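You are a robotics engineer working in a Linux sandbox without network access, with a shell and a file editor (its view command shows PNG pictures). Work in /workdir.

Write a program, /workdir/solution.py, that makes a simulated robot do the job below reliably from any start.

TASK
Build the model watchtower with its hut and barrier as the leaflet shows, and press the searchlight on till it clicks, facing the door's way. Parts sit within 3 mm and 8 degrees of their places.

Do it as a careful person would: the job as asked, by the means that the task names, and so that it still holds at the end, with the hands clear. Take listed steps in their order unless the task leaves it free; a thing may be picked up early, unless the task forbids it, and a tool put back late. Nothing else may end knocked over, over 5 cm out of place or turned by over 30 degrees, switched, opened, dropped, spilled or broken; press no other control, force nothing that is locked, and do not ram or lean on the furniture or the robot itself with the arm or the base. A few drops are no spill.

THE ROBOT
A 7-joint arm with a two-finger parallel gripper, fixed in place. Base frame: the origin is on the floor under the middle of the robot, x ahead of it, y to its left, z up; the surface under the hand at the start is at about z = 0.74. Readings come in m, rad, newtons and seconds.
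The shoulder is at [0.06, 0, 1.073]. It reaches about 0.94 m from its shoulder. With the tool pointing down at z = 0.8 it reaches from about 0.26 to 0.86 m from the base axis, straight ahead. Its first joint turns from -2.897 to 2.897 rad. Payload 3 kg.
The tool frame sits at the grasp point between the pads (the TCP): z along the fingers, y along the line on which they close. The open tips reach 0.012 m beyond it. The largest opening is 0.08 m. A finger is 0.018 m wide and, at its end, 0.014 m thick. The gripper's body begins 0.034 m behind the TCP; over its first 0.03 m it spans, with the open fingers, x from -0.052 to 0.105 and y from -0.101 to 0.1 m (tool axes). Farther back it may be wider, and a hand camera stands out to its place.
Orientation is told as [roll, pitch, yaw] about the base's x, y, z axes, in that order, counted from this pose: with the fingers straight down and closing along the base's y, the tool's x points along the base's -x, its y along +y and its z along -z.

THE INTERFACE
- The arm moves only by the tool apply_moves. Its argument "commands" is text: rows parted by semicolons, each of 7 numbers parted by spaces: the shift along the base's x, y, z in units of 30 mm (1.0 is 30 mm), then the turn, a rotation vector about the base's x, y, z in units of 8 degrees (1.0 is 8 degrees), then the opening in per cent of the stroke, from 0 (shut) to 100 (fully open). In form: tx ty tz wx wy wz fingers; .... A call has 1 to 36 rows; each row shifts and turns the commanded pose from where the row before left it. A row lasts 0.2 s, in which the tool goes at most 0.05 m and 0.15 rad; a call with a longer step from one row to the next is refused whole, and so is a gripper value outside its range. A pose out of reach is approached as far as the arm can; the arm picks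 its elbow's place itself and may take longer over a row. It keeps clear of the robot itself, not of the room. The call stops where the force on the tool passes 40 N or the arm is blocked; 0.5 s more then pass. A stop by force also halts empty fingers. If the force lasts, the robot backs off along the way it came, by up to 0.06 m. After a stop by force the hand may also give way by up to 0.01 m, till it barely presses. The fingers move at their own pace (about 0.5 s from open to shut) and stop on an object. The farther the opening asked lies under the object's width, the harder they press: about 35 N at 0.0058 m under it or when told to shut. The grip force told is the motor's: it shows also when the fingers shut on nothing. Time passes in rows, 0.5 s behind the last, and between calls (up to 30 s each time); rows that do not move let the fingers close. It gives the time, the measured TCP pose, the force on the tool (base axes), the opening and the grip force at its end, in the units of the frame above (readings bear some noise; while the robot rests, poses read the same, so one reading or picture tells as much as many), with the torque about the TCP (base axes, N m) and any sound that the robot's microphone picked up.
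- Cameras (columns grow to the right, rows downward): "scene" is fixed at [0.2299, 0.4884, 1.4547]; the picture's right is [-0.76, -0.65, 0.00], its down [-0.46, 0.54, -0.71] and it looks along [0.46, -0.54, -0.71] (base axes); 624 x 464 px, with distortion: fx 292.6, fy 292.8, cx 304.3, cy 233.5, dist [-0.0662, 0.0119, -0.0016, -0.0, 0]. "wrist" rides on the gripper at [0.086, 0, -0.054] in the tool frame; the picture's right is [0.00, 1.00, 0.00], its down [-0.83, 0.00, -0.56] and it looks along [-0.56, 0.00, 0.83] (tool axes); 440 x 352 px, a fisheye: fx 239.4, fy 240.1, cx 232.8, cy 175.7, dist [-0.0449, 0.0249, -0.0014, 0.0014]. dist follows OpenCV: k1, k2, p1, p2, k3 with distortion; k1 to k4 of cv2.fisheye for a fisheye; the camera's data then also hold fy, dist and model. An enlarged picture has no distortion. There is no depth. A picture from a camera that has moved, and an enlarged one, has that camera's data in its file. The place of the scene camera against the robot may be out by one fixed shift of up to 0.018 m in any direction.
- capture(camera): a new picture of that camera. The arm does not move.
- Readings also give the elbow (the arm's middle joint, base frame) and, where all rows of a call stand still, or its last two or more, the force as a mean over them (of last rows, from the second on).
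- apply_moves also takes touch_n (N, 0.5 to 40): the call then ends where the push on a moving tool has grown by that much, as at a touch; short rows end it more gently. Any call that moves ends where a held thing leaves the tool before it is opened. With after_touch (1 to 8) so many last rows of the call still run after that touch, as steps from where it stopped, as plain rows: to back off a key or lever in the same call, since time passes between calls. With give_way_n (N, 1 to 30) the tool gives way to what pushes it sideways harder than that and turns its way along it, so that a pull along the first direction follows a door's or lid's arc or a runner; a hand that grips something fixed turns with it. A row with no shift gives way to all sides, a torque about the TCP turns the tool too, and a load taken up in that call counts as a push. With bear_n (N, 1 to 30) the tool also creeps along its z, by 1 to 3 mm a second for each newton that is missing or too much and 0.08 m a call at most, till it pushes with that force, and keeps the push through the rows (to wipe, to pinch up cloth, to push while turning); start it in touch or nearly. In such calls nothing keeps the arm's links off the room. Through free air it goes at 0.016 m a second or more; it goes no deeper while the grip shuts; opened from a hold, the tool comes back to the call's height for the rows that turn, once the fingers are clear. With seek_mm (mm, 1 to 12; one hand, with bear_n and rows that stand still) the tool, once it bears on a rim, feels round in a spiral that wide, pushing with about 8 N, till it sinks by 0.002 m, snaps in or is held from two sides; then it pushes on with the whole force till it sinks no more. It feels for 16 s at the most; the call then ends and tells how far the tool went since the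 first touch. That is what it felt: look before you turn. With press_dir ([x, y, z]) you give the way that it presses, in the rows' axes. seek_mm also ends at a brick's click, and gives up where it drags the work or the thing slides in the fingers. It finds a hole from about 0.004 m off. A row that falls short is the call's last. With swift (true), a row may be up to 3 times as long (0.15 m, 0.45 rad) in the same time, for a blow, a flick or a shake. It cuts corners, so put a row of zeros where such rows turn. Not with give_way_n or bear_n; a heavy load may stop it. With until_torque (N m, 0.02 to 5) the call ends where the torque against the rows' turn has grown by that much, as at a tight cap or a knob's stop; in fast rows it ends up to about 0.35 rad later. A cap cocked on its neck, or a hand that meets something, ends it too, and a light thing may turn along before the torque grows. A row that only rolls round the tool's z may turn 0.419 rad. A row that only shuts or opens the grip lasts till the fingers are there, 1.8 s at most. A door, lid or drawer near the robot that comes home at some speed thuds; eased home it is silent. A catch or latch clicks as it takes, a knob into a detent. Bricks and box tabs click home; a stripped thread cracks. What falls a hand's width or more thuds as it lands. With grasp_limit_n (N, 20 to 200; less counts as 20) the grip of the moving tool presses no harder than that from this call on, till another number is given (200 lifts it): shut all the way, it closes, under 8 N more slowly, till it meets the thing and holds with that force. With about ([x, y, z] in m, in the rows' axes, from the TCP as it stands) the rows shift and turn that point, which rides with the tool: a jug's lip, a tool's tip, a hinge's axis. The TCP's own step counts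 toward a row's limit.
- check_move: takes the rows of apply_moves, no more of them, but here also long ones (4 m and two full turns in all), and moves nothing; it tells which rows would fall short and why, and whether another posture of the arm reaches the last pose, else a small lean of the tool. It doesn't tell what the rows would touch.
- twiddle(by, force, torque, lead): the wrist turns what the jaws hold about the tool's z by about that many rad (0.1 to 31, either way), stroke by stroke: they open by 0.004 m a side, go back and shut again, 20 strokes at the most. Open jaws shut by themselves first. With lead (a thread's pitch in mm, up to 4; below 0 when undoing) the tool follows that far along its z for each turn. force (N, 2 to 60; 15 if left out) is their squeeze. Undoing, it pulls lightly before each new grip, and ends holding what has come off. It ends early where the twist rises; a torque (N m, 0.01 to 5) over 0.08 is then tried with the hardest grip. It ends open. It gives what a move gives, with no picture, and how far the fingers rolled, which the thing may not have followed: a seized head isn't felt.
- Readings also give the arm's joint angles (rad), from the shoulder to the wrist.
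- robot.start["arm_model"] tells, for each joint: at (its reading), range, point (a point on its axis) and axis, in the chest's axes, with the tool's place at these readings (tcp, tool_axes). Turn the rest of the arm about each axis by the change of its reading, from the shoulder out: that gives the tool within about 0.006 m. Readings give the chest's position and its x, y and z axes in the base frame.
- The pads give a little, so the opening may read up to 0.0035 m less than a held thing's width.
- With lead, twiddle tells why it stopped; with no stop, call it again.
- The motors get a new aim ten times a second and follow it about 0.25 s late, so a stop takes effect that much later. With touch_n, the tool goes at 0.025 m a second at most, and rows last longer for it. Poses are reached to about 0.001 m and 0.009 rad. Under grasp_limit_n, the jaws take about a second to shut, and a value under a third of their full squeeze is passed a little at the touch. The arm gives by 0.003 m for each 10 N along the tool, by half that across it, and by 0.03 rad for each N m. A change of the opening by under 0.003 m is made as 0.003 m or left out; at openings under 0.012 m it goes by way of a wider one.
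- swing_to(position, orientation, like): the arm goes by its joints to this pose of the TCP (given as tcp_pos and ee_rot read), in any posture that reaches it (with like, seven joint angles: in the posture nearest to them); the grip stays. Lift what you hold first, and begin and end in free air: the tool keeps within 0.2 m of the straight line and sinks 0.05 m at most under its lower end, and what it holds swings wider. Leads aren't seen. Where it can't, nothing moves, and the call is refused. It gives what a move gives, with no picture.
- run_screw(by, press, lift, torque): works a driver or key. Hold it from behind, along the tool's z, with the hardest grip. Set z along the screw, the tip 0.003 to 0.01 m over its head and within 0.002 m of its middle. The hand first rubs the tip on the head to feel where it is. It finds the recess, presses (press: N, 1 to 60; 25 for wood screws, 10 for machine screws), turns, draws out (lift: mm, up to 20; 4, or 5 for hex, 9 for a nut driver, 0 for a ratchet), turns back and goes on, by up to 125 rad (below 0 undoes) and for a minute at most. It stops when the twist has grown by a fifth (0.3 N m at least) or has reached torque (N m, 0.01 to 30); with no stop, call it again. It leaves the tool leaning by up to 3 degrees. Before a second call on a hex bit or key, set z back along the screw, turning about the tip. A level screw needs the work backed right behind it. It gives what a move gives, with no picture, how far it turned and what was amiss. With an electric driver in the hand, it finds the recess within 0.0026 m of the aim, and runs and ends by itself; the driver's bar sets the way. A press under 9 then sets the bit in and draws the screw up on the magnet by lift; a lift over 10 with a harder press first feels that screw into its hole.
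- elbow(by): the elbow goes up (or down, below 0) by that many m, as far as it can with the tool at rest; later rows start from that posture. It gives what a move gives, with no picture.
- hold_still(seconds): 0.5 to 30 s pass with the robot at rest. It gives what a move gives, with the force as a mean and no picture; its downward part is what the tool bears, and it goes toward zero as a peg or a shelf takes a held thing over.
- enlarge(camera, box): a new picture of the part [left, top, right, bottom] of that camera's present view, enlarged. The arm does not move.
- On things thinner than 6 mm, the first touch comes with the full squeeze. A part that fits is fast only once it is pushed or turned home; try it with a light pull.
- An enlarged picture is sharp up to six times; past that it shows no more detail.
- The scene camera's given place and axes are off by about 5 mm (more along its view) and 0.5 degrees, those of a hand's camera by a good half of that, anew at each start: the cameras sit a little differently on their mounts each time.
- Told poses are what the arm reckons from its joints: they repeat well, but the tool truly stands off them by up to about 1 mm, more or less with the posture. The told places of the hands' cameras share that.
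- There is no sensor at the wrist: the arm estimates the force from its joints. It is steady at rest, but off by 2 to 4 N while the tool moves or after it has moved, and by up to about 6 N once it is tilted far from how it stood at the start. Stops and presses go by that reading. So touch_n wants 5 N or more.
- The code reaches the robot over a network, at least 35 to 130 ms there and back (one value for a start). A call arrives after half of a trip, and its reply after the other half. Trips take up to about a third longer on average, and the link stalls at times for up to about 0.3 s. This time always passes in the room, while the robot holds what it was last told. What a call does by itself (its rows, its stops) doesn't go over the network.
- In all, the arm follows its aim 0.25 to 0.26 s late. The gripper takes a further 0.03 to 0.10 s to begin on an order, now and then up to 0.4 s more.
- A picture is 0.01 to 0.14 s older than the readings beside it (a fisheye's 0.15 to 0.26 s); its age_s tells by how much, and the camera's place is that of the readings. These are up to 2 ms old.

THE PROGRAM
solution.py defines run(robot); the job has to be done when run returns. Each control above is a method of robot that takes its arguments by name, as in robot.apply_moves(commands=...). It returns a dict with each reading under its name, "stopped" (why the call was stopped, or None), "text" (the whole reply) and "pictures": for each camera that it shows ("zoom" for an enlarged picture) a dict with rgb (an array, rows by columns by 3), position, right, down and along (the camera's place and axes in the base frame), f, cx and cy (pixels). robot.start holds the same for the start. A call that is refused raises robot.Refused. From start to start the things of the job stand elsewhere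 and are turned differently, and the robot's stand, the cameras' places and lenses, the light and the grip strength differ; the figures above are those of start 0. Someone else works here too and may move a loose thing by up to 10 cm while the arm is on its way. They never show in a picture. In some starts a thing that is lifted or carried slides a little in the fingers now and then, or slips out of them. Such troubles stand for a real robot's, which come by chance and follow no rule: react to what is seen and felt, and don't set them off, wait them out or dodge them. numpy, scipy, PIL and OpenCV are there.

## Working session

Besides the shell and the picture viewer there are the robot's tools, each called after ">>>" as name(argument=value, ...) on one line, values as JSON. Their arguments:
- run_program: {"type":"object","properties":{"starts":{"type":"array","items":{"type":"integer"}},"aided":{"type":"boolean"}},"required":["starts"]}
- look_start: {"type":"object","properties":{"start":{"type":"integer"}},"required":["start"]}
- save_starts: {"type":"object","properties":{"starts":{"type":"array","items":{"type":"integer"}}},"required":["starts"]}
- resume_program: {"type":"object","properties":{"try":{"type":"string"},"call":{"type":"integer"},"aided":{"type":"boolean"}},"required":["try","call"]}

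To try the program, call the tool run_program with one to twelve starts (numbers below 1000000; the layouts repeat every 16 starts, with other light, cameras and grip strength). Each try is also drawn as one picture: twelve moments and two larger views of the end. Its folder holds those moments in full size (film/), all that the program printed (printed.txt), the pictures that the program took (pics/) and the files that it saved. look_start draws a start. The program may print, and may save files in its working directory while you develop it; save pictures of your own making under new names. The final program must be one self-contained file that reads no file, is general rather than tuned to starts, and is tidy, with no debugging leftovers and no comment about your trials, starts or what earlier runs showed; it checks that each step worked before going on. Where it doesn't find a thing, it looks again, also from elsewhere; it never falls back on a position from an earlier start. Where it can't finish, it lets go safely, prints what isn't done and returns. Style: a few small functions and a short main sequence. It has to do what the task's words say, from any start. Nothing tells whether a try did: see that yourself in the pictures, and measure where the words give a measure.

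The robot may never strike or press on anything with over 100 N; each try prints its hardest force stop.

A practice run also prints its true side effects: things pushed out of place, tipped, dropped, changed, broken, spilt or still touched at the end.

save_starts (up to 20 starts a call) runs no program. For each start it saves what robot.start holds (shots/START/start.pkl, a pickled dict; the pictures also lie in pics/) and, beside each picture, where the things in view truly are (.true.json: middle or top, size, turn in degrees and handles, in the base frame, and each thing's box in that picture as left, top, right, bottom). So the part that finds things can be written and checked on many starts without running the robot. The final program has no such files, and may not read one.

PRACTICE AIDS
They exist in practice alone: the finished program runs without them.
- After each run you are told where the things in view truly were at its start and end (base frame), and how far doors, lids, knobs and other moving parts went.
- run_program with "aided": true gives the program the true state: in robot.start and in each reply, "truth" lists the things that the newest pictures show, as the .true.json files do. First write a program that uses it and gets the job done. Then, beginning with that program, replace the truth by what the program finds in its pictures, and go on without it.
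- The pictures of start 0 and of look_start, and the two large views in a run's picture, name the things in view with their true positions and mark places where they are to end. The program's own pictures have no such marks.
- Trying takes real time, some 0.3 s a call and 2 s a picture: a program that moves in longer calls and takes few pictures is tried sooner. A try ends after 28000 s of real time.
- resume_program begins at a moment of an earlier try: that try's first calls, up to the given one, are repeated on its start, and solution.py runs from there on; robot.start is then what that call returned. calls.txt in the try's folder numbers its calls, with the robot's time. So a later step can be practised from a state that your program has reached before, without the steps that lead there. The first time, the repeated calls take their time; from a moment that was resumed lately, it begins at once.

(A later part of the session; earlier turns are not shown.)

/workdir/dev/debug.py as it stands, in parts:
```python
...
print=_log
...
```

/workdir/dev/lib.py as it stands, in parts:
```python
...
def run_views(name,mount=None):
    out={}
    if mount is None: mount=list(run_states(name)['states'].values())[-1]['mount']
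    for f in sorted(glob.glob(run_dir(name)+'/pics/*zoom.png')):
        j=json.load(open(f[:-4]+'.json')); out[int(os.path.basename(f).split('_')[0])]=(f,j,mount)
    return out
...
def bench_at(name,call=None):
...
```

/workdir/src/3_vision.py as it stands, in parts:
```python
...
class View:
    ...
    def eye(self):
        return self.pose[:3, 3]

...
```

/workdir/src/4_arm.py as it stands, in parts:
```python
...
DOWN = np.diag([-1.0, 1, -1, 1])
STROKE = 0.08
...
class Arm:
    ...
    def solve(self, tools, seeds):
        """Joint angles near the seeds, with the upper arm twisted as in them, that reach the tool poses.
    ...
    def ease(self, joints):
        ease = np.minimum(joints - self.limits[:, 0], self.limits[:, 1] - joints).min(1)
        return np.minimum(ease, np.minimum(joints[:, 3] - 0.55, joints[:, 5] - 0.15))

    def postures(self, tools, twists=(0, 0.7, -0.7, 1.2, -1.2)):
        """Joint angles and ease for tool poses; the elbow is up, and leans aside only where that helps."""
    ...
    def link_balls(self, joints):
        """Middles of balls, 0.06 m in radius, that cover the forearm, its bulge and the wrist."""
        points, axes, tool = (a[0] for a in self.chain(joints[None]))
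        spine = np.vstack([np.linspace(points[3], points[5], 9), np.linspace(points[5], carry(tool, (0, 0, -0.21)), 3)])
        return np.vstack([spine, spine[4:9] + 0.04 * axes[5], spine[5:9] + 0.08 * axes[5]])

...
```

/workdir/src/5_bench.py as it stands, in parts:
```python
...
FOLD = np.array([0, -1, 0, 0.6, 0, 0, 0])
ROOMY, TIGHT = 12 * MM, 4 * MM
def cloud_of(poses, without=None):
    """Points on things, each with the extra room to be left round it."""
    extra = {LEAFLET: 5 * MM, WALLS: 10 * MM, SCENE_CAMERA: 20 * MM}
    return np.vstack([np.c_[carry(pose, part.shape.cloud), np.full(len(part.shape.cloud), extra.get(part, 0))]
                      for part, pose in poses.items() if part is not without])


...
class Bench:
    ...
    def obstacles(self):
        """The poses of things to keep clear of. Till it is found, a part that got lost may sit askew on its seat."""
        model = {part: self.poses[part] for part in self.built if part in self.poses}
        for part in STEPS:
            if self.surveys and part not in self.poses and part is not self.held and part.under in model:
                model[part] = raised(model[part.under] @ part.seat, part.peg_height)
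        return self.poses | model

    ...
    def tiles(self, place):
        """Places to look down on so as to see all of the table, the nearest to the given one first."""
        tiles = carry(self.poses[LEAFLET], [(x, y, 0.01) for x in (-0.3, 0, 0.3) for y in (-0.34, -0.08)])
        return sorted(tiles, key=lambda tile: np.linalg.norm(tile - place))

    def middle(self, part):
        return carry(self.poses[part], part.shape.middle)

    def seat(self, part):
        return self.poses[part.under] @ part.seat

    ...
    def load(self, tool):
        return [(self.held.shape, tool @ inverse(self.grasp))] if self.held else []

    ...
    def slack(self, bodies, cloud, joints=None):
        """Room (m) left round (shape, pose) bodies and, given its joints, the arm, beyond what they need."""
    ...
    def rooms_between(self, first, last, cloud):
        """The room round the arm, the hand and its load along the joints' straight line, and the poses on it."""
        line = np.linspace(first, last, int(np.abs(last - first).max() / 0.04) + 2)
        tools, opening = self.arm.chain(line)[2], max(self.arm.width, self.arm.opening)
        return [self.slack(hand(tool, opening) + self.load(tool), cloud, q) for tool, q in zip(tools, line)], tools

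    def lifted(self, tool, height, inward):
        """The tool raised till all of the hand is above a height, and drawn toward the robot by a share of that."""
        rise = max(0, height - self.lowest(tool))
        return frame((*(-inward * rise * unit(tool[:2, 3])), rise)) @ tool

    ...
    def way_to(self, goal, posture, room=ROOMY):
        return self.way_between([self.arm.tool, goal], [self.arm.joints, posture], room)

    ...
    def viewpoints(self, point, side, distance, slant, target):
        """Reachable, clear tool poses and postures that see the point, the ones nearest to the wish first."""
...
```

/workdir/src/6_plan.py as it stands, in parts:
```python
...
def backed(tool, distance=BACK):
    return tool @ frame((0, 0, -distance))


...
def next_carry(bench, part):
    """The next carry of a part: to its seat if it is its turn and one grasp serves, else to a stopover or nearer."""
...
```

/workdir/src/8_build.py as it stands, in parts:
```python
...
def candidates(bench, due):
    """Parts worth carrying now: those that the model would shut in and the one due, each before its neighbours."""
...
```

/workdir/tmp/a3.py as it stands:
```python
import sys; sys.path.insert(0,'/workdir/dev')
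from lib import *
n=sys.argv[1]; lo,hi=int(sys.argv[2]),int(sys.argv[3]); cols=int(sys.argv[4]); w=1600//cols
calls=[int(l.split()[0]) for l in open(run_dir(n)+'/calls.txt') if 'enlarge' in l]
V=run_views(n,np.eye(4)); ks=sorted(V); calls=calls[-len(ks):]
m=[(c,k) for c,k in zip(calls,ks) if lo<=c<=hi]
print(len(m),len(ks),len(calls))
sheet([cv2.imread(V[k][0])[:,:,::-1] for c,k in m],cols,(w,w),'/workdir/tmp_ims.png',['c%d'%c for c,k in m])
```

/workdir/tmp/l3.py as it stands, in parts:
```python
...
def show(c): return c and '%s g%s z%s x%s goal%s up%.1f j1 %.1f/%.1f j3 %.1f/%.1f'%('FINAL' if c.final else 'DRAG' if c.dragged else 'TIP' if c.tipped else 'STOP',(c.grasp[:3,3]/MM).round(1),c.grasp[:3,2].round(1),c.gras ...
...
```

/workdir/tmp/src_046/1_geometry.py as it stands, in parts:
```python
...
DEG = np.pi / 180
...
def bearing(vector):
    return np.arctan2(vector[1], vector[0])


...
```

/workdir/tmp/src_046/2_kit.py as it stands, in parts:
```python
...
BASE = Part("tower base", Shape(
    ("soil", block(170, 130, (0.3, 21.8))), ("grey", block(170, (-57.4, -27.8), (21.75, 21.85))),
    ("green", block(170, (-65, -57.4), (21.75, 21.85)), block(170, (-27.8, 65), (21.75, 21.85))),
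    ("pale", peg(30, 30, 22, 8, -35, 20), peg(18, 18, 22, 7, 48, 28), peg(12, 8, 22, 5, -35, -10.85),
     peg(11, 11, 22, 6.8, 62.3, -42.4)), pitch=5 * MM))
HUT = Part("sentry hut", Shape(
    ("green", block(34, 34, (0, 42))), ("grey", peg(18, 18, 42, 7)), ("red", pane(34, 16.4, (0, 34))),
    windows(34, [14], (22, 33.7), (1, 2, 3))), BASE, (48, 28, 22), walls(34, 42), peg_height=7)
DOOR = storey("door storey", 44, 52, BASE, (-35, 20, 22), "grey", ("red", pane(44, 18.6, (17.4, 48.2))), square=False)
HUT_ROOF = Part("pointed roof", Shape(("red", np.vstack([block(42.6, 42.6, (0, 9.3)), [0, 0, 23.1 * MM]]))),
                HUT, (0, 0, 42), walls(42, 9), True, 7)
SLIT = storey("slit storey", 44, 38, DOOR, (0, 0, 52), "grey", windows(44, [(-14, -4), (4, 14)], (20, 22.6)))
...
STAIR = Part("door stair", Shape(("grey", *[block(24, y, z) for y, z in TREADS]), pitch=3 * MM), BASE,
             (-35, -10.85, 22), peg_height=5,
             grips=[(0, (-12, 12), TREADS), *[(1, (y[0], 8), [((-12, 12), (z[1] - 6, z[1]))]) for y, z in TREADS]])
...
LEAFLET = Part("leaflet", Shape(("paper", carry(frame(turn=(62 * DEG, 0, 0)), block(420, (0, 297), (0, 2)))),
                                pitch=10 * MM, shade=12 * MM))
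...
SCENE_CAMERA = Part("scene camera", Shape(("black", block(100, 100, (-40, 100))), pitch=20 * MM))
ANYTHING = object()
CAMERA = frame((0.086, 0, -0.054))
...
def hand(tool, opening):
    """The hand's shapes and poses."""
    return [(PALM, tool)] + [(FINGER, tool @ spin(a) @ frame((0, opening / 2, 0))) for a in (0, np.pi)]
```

```bash
cd /workdir; grep -E "plan|TROUBLE" runs/058_start255/log.txt | cut -c1-170; cat > tmp/s6.py <<'E'
import sys; sys.path.insert(0,'/workdir/dev'); sys.path.insert(0,'/workdir/tmp')
from l3 import *
b=bench_at('058_start255'); b.surveys=1
for p in (HUT,DOOR,HUT_ROOF,SLIT):
    b.poses[p]=b.seat(p)
    if p not in b.built: b.built.append(p)
print(b.poses[STAIR][:3,3],b.poses[LEAFLET][:3,3],bearing(b.poses[LEAFLET][:,0])/DEG, b.poses[SCENE_CAMERA][:3,3])
V=run_views('057_start255',np.eye(4)); ks=sorted(V)
for k in ks[-5:]: print(np.array(V[k][1]['position']),np.array(V[k][1]['along']))
tile=sorted(b.tiles(b.middle(BASE)), key=lambda tile: abs(np.hypot(*tile[:2]) - 0.55))[0]
tool,q=next(b.viewpoints(tile,bearing(tile),0.4,18*DEG,ANYTHING)); print('look',(tool@CAMERA)[:3,3],q)
b.arm.state=dict(b.arm.state,**{'joint angles':q,'tcp_pos':tool[:3,3],'ee_rot':Rotation.from_matrix((tool@DOWN)[:3,:3]).as_euler('xyz'),'gripper_width':.08})
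for k in range(6):
    part=next(p for p in candidates(b,STAIR)); c=next_carry(b,part); print(part.name,show(c),c and c.family)
    if not c: break
    t=backed(b.poses[part]@c.grasp); j,e=b.arm.solve([t],c.postures[0]); print('  backed',j[0],e,'way',b.way_to(t,j[0]) is not None,b.way_to(t,j[0],TIGHT) is not None,'slack',b.slack(hand(t,STROKE),cloud_of(b.obstacles),j[0]))
    b.failures[part,c.family]+=0.5
E
OMP_NUM_THREADS=1 python tmp/s6.py
```

```text
133 294s plan door stair None cpu116
135 317s plan slit storey STOP grasp [ 0.   0.  25.7] z[ 0.2 -0.  -1. ] x[ 1.  -0.   0.2] span44 open60/60 goal[550.6 202.5 740.7] up1.0 j3 0.0/0.7 cpu125
157 350s plan door stair DRAG grasp [ 4.9 -2.3 17. ] z[-0.5 -0.  -0.9] x[ 0.9  0.1 -0.5] span22 open36/36 goal[653.6 556.1 740. ] up1.0 j3 0.0/0.0 cpu130
181 427s plan sentry hut FINAL grasp [ 0.  0. 28.] z[ 0.  0. -1.] x[-0.  1.  0.] span34 open50/50 goal[723.4 199.5 762. ] up1.0 j3 0.0/0.0 cpu171
[0.65 0.55 0.74] [0.83 0.32 0.74] -90.82109902115415 [0.4  0.49 1.29]
[0.39 0.25 1.13] [ 0.34  0.23 -0.91]
[0.45 0.31 1.12] [ 0.7  -0.16 -0.69]
[0.45 0.31 1.12] [ 0.7  -0.16 -0.69]
[0.45 0.31 1.12] [ 0.7  -0.16 -0.69]
[0.39 0.25 1.13] [ 0.35  0.22 -0.91]
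look [0.39 0.25 1.13] [ 0.64 -0.05  0.    2.12  0.01  1.25  0.06]
door stair STOP g[ 0. -4. 15.] z[-0.2  0.  -1. ] x[-1.   0.   0.2] goal[0.39 0.49] up1.0 j1 0.8/1.0 j3 0.0/0.0 91
  backed [ 0.76  1.07  0.    1.11 -0.05  0.8  -2.91] [0.56] way False False slack 0.05
door stair STOP g[ 0. -4. 15.] z[-0.2  0.  -1. ] x[ 1.  -0.  -0.2] goal[0.39 0.49] up1.0 j1 0.8/1.0 j3 0.0/0.0 125
  backed [ 0.76  1.07  0.    1.1  -0.05  0.8   0.23] [0.55] way False False slack 0.05
door stair STOP g[ 0. -4. 15.] z[-0.2  0.  -1. ] x[-1.   0.   0.2] goal[0.39 0.49] up1.0 j1 0.8/1.0 j3 0.0/0.0 91
  backed [ 0.76  1.07  0.    1.11 -0.05  0.8  -2.91] [0.56] way False False slack 0.05
door stair STOP g[ 0. -4. 15.] z[-0.2  0.  -1. ] x[ 1.  -0.  -0.2] goal[0.39 0.49] up1.0 j1 0.8/1.0 j3 0.0/0.0 125
  backed [ 0.76  1.07  0.    1.1  -0.05  0.8   0.23] [0.55] way False False slack 0.05
door stair STOP g[-1.5  0.  21. ] z[-0.2  0.  -1. ] x[-1.   0.   0.2] goal[0.39 0.49] up1.0 j1 0.8/1.0 j3 0.0/0.0 163
  backed [ 0.76  1.06  0.    1.11 -0.05  0.8  -2.92] [0.56] way False False slack 0.05
door stair STOP g[-1.5  4.  27. ] z[-0.2  0.  -1. ] x[-1.   0.   0.2] goal[0.39 0.49] up1.0 j1 0.8/1.0 j3 0.0/0.0 235
  backed [ 0.75  1.04  0.    1.12 -0.04  0.81 -2.92] [0.57] way False False slack 0.05
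```

```bash
cd /workdir; cat > tmp/s7.py <<'E'
exec(open('/workdir/tmp/s6.py').read().split('for k in range(6)')[0])
c=next_carry(b,STAIR); t=backed(b.poses[STAIR]@c.grasp); j=b.arm.solve([t],c.postures[0])[0][0]
cloud=cloud_of(b.obstacles); poses=[b.arm.tool,t]; ends=[b.arm.joints,j]
for fold,height,inward in itertools.product((0,0.35,.7),np.arange(b.floor,1.2,0.09),(0,0.6)):
    tools=[b.lifted(x,height,inward) for x in poses]; st,ease=b.arm.solve(tools,ends)
    if fold: st=np.insert(st,1,(st+fold*FOLD).clip(*(b.arm.limits+[.1,-.1]).T),axis=0)
    s='%.2f %.2f %.1f ease %.2f'%(fold,height,inward,ease.min())
    for f,l in zip(st,st[1:]):
        rooms,T=b.rooms_between(f,l,cloud); i=int(np.argmin(rooms)); q=np.linspace(f,l,len(rooms))[i]
        who=min(b.obstacles,key=lambda p:b.slack(hand(T[i],STROKE),cloud_of({p:b.obstacles[p]}),q))
        s+=' | %.0f %s @%.1f low %.0f'%(min(rooms)*1e3,who.name[:7],i/(len(rooms)-1),(min(map(b.lowest,T))-b.floor)*1e3)
    s+=' legs %s'%[round(min(b.rooms_between(lo,hi,cloud)[0])*1e3) for lo,hi in zip(ends,st[[0,-1]])]
    print(s)
print(b.slack([],cloud,b.arm.joints), b.arm.link_balls(b.arm.joints)[[0,4,8]])
E
OMP_NUM_THREADS=1 python tmp/s7.py | tail -32
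```

```text
0.00 0.81 0.6 ease 0.63 | -44 scene c @0.3 low 0 legs [22, 50]
0.00 0.90 0.0 ease 0.58 | -65 scene c @0.4 low 90 legs [22, 23]
0.00 0.90 0.6 ease 0.61 | -40 scene c @0.5 low 90 legs [22, 10]
0.00 0.99 0.0 ease 0.48 | -86 scene c @0.5 low 180 legs [22, -40]
0.00 0.99 0.6 ease 0.68 | -53 scene c @0.7 low 180 legs [22, -42]
0.00 1.08 0.0 ease 0.19 | -83 scene c @1.0 low 270 legs [3, -84]
0.00 1.08 0.6 ease 0.75 | -62 scene c @1.0 low 268 legs [7, -80]
0.00 1.17 0.0 ease -1.00 | -86 scene c @0.9 low 349 legs [-14, -84]
0.00 1.17 0.6 ease 0.75 | -53 scene c @1.0 low 358 legs [-3, -83]
0.35 0.81 0.0 ease 0.57 | 9 scene c @0.4 low 235 | -84 scene c @0.7 low 171 | -29 scene c @0.0 low 0 legs [22, 50]
0.35 0.81 0.6 ease 0.63 | 9 scene c @0.4 low 235 | -82 scene c @0.7 low 169 | -28 scene c @0.0 low 0 legs [22, 50]
0.35 0.90 0.0 ease 0.58 | 9 scene c @0.4 low 235 | -86 scene c @0.8 low 255 | -84 scene c @0.0 low 90 legs [22, 23]
0.35 0.90 0.6 ease 0.61 | 9 scene c @0.4 low 235 | -75 scene c @0.9 low 235 | -69 scene c @0.0 low 90 legs [22, 10]
0.35 0.99 0.0 ease 0.48 | 9 scene c @0.4 low 235 | -78 scene c @0.8 low 301 | -81 scene c @0.7 low 180 legs [22, -40]
0.35 0.99 0.6 ease 0.68 | 9 scene c @0.4 low 235 | -44 scene c @1.0 low 297 | -72 scene c @0.6 low 180 legs [22, -42]
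0.35 1.08 0.0 ease 0.19 | -2 scene c @0.1 low 270 | -65 scene c @1.0 low 334 | -81 scene c @0.4 low 270 legs [3, -84]
0.35 1.08 0.6 ease 0.75 | 2 scene c @0.1 low 270 | -49 scene c @0.9 low 327 | -62 scene c @1.0 low 270 legs [7, -80]
0.35 1.17 0.0 ease -1.00 | -9 scene c @0.0 low 360 | -15 scene c @1.0 low 422 | -85 scene c @0.7 low 349 legs [-14, -84]
0.35 1.17 0.6 ease 0.75 | 50 scene c @0.0 low 360 | -22 scene c @1.0 low 396 | -51 scene c @1.0 low 360 legs [-3, -83]
0.70 0.81 0.0 ease 0.57 | 9 scene c @0.2 low 235 | -75 scene c @1.0 low 325 | -81 scene c @0.2 low 0 legs [22, 50]
0.70 0.81 0.6 ease 0.63 | 9 scene c @0.2 low 235 | -81 scene c @1.0 low 319 | -86 scene c @0.2 low 0 legs [22, 50]
0.70 0.90 0.0 ease 0.58 | 9 scene c @0.2 low 235 | -73 scene c @1.0 low 332 | -84 scene c @0.5 low 90 legs [22, 23]
0.70 0.90 0.6 ease 0.61 | 9 scene c @0.2 low 235 | -51 scene c @0.9 low 332 | -76 scene c @0.4 low 90 legs [22, 10]
0.70 0.99 0.0 ease 0.48 | 9 scene c @0.2 low 235 | -32 scene c @1.0 low 332 | -81 scene c @0.8 low 180 legs [22, -40]
0.70 0.99 0.6 ease 0.68 | 9 scene c @0.2 low 235 | -35 scene c @1.0 low 332 | -72 scene c @0.8 low 180 legs [22, -42]
0.70 1.08 0.0 ease 0.19 | -2 scene c @0.1 low 270 | -2 scene c @1.0 low 363 | -81 scene c @0.7 low 270 legs [3, -84]
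0.70 1.08 0.6 ease 0.75 | 2 scene c @0.1 low 270 | -1 scene c @1.0 low 349 | -62 scene c @1.0 low 270 legs [7, -80]
0.70 1.17 0.0 ease -1.00 | -9 scene c @0.0 low 360 | 50 scene c @0.0 low 446 | -85 scene c @0.8 low 349 legs [-14, -84]
0.70 1.17 0.6 ease 0.75 | 50 scene c @0.0 low 360 | 50 scene c @0.0 low 397 | -51 scene c @1.0 low 360 legs [-3, -83]
0.022188492566309823 [[0.11 0.04 1.39]
 [0.26 0.15 1.34]
 [0.41 0.26 1.28]]
```

```bash
cd /workdir; awk '$1>=395 && $1<=490 {printf "%s:%s ", $1, substr($4,1,2)}' runs/057_start252/calls.txt; echo; rm -f tmp_ims.png; OMP_NUM_THREADS=1 python tmp/a3.py 057_start252 395 490 10
```

```text
395:en 396:ap 397:en 398:ap 399:ap 400:ap 401:ap 402:en 403:sw 404:sw 405:en 406:sw 407:en 408:sw 409:en 410:ap 411:sw 412:ap 413:en 414:ap 415:ap 416:ap 417:ap 418:ap 419:sw 420:sw 421:ap 422:sw 423:sw 424:en 425:en 426:en 427:en 428:en 429:sw 430:en 431:sw 432:en 433:sw 434:en 435:sw 436:en 437:sw 438:en 439:sw 440:sw 441:en 442:sw 443:en 444:sw 445:sw 446:en 447:ap 448:sw 449:sw 450:sw 451:sw 452:ap 453:en 454:ap 455:sw 456:sw 457:sw 458:sw 459:ap 460:en 461:sw 462:sw 463:en 464:sw 465:sw 466:en 467:sw 468:en 469:sw 470:en 471:sw 472:en 473:sw 474:en 475:ap 476:sw 477:ap 478:en 479:ap 480:sw 481:sw 482:ap 483:en 484:ap 485:sw 486:sw 487:sw 488:sw 489:ap 490:en 
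31 612 612
```

View /workdir/tmp_ims.png

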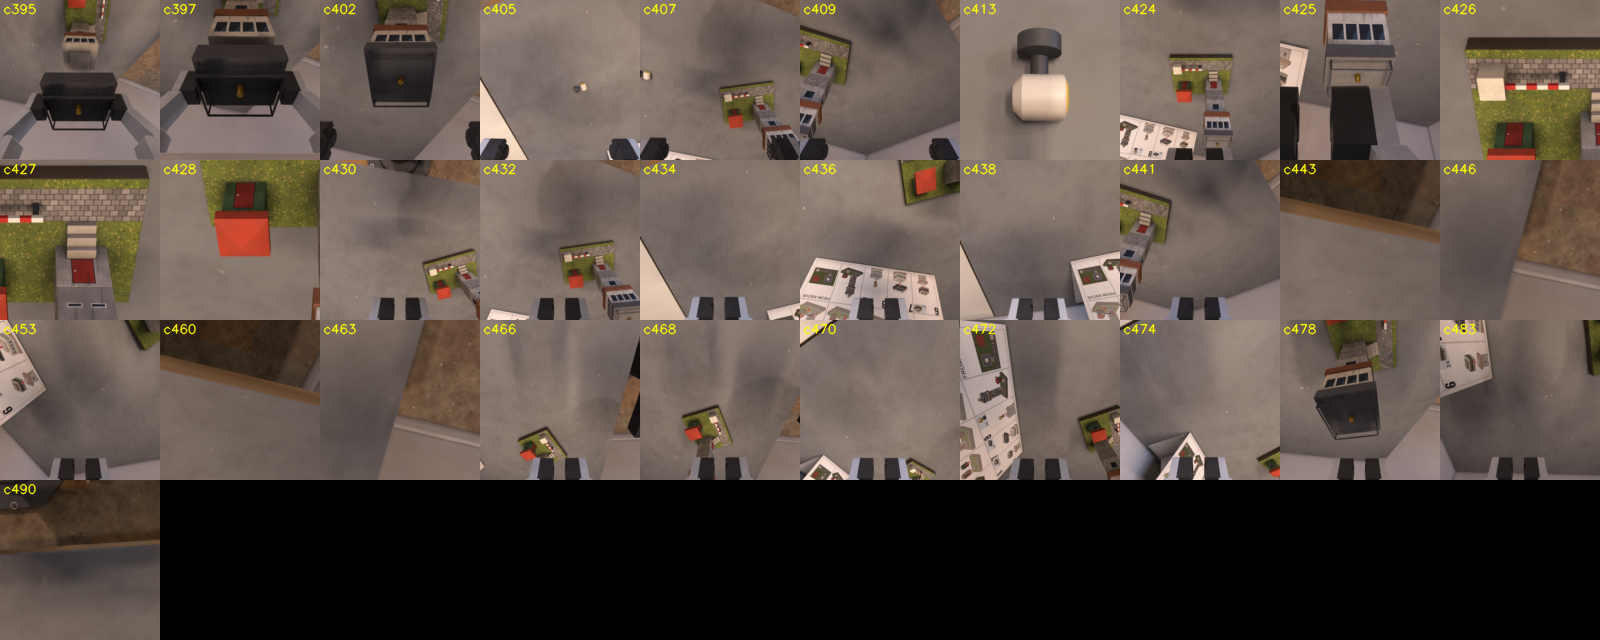

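```bash
cd /workdir; sed -n '415,423p' runs/057_start252/calls.txt; ls runs/057_start252/pics | grep -v zoom | wc -l; python - <<'E'
import json,glob,os
fs=sorted(glob.glob('/workdir/runs/057_start252/pics/*.json'),key=lambda f:int(os.path.basename(f).split('_')[0]))
calls=[int(l.split()[0]) for l in open('/workdir/runs/057_start252/calls.txt') if 'enlarge' in l]
z=[f for f in fs if 'zoom' in f]; m=dict(zip(calls,z)); a,b=[int(os.path.basename(m[c]).split('_')[0]) for c in (405,424)]
for f in fs:
    k=int(os.path.basename(f).split('_')[0])
    if a<=k<=b and 'scene' not in f: j=json.load(open(f)); print(os.path.basename(f),j['position'],j['along'])
print(json.load(open('/workdir/runs/057_start252/pics/000_scene.json'))['position'])
E
grep -E "plan searchlight" runs/056_start236/log.txt | cut -c1-170
cat > solution.py <<'E'
def run(robot):
    s=robot.start
    print({k:s[k] for k in ('time','gripper_width','tcp_pos','ee_rot','joint angles') if k in s})
E
```

```text
415 870.7 s apply_moves
416 871.6 s apply_moves
417 873.0 s apply_moves
418 880.7 s apply_moves
419 882.1 s swing_to
420 884.4 s swing_to
421 885.1 s apply_moves
422 887.2 s swing_to
423 889.1 s swing_to
4
454_zoom.json [0.3863, -0.1145, 1.1309] [0.3988, -0.1184, -0.9093]
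456_zoom.json [0.3741, 0.1146, 1.1317] [0.393, 0.1153, -0.9123]
458_zoom.json [0.2842, 0.2658, 1.0483] [0.5436, 0.5094, -0.667]
463_zoom.json [0.5296, -0.0443, 0.8983] [0.0042, -0.2755, -0.9613]
474_zoom.json [0.2798, 0.1377, 1.1178] [0.6502, 0.313, -0.6924]
[0.4091, 0.4887, 1.2931]
347 620s plan searchlight STOP grasp [ 7.5 -0.3 27.5] z[-1.   0.   0.2] x[0.2 0.  1. ] span23 open39/39 goal[ 556.  -205.7  749.4] up0.0 j3 0.0/0.0 cpu169
373 678s plan searchlight STOP grasp [ 9.  -0.3 27.5] z[-0.9  0.  -0.5] x[-0.5  0.   0.9] span23 open39/39 goal[ 566.1 -129.1  739.4] up1.0 j3 1.2/0.0 cpu172
400 722s plan searchlight FINAL grasp [ 0.  -0.3 27.5] z[-0.2  0.  -1. ] x[-1.   0.   0.2] span23 open39/39 goal[524.7 294.8 960.3] up1.0 j3 0.0/0.0 cpu176
```

>>> resume_program(try="057_start252", call=420)

```text
start 252: the program ran to its end; ended at 884 s after 0 calls; force stops 0; side effects: tower lamp on the floor; picture: runs/059_start252/film.png
truly, at the start (base frame, m): tower base middle [0.522, 0.255, 0.755], turned -64.0 degrees; door storey middle [0.418, -0.065, 0.77], turned -52.0 degrees; slit storey middle [0.708, 0.475, 0.763], turned -140.0 degrees; window storey middle [0.761, 0.014, 0.766], turned -140.0 degrees; tower ledge middle [0.506, 0.437, 0.751], turned -59.0 degrees; lookout cabin middle [0.685, 0.287, 0.762], turned -79.0 degrees; railed roof middle [0.661, -0.191, 0.752], turned 33.0 degrees; door stair middle [0.653, 0.146, 0.749], turned -41.0 degrees; sentry hut middle [0.754, 0.294, 0.764], turned 167.0 degrees; pointed roof middle [0.568, 0.1, 0.751], turned -71.0 degrees; striped barrier middle [0.819, -0.169, 0.752], turned -88.0 degrees; searchlight middle [0.528, -0.087, 0.75], turned 20.0 degrees
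truly, at the end (base frame, m): tower base middle [0.522, 0.255, 0.755], turned -64.0 degrees; door storey middle [0.525, 0.295, 0.792], turned -65.0 degrees; slit storey middle [0.525, 0.296, 0.837], turned -66.0 degrees; window storey middle [0.525, 0.296, 0.878], turned -66.0 degrees; tower ledge middle [0.525, 0.296, 0.908], turned -66.0 degrees; lookout cabin middle [0.525, 0.295, 0.933], turned -66.0 degrees; railed roof middle [0.525, 0.295, 0.959], turned 114.0 degrees; door stair middle [0.493, 0.28, 0.771], turned -64.0 degrees; sentry hut middle [0.568, 0.224, 0.786], turned -64.0 degrees; pointed roof middle [0.567, 0.224, 0.815], turned -64.0 degrees; striped barrier middle [0.499, 0.205, 0.774], turned -64.0 degrees; searchlight middle [0.219, 0.041, 0.433], turned 50.0 degrees
{'time': 884.4, 'gripper_width': 0.0084, 'tcp_pos': [0.4476, 0.0643, 1.0026], 'ee_rot': [0.721, 0.611, 2.875], 'joint angles': [0.323, -0.237, 0.188, 2.616, -0.929, 1.196, -1.576]}
```

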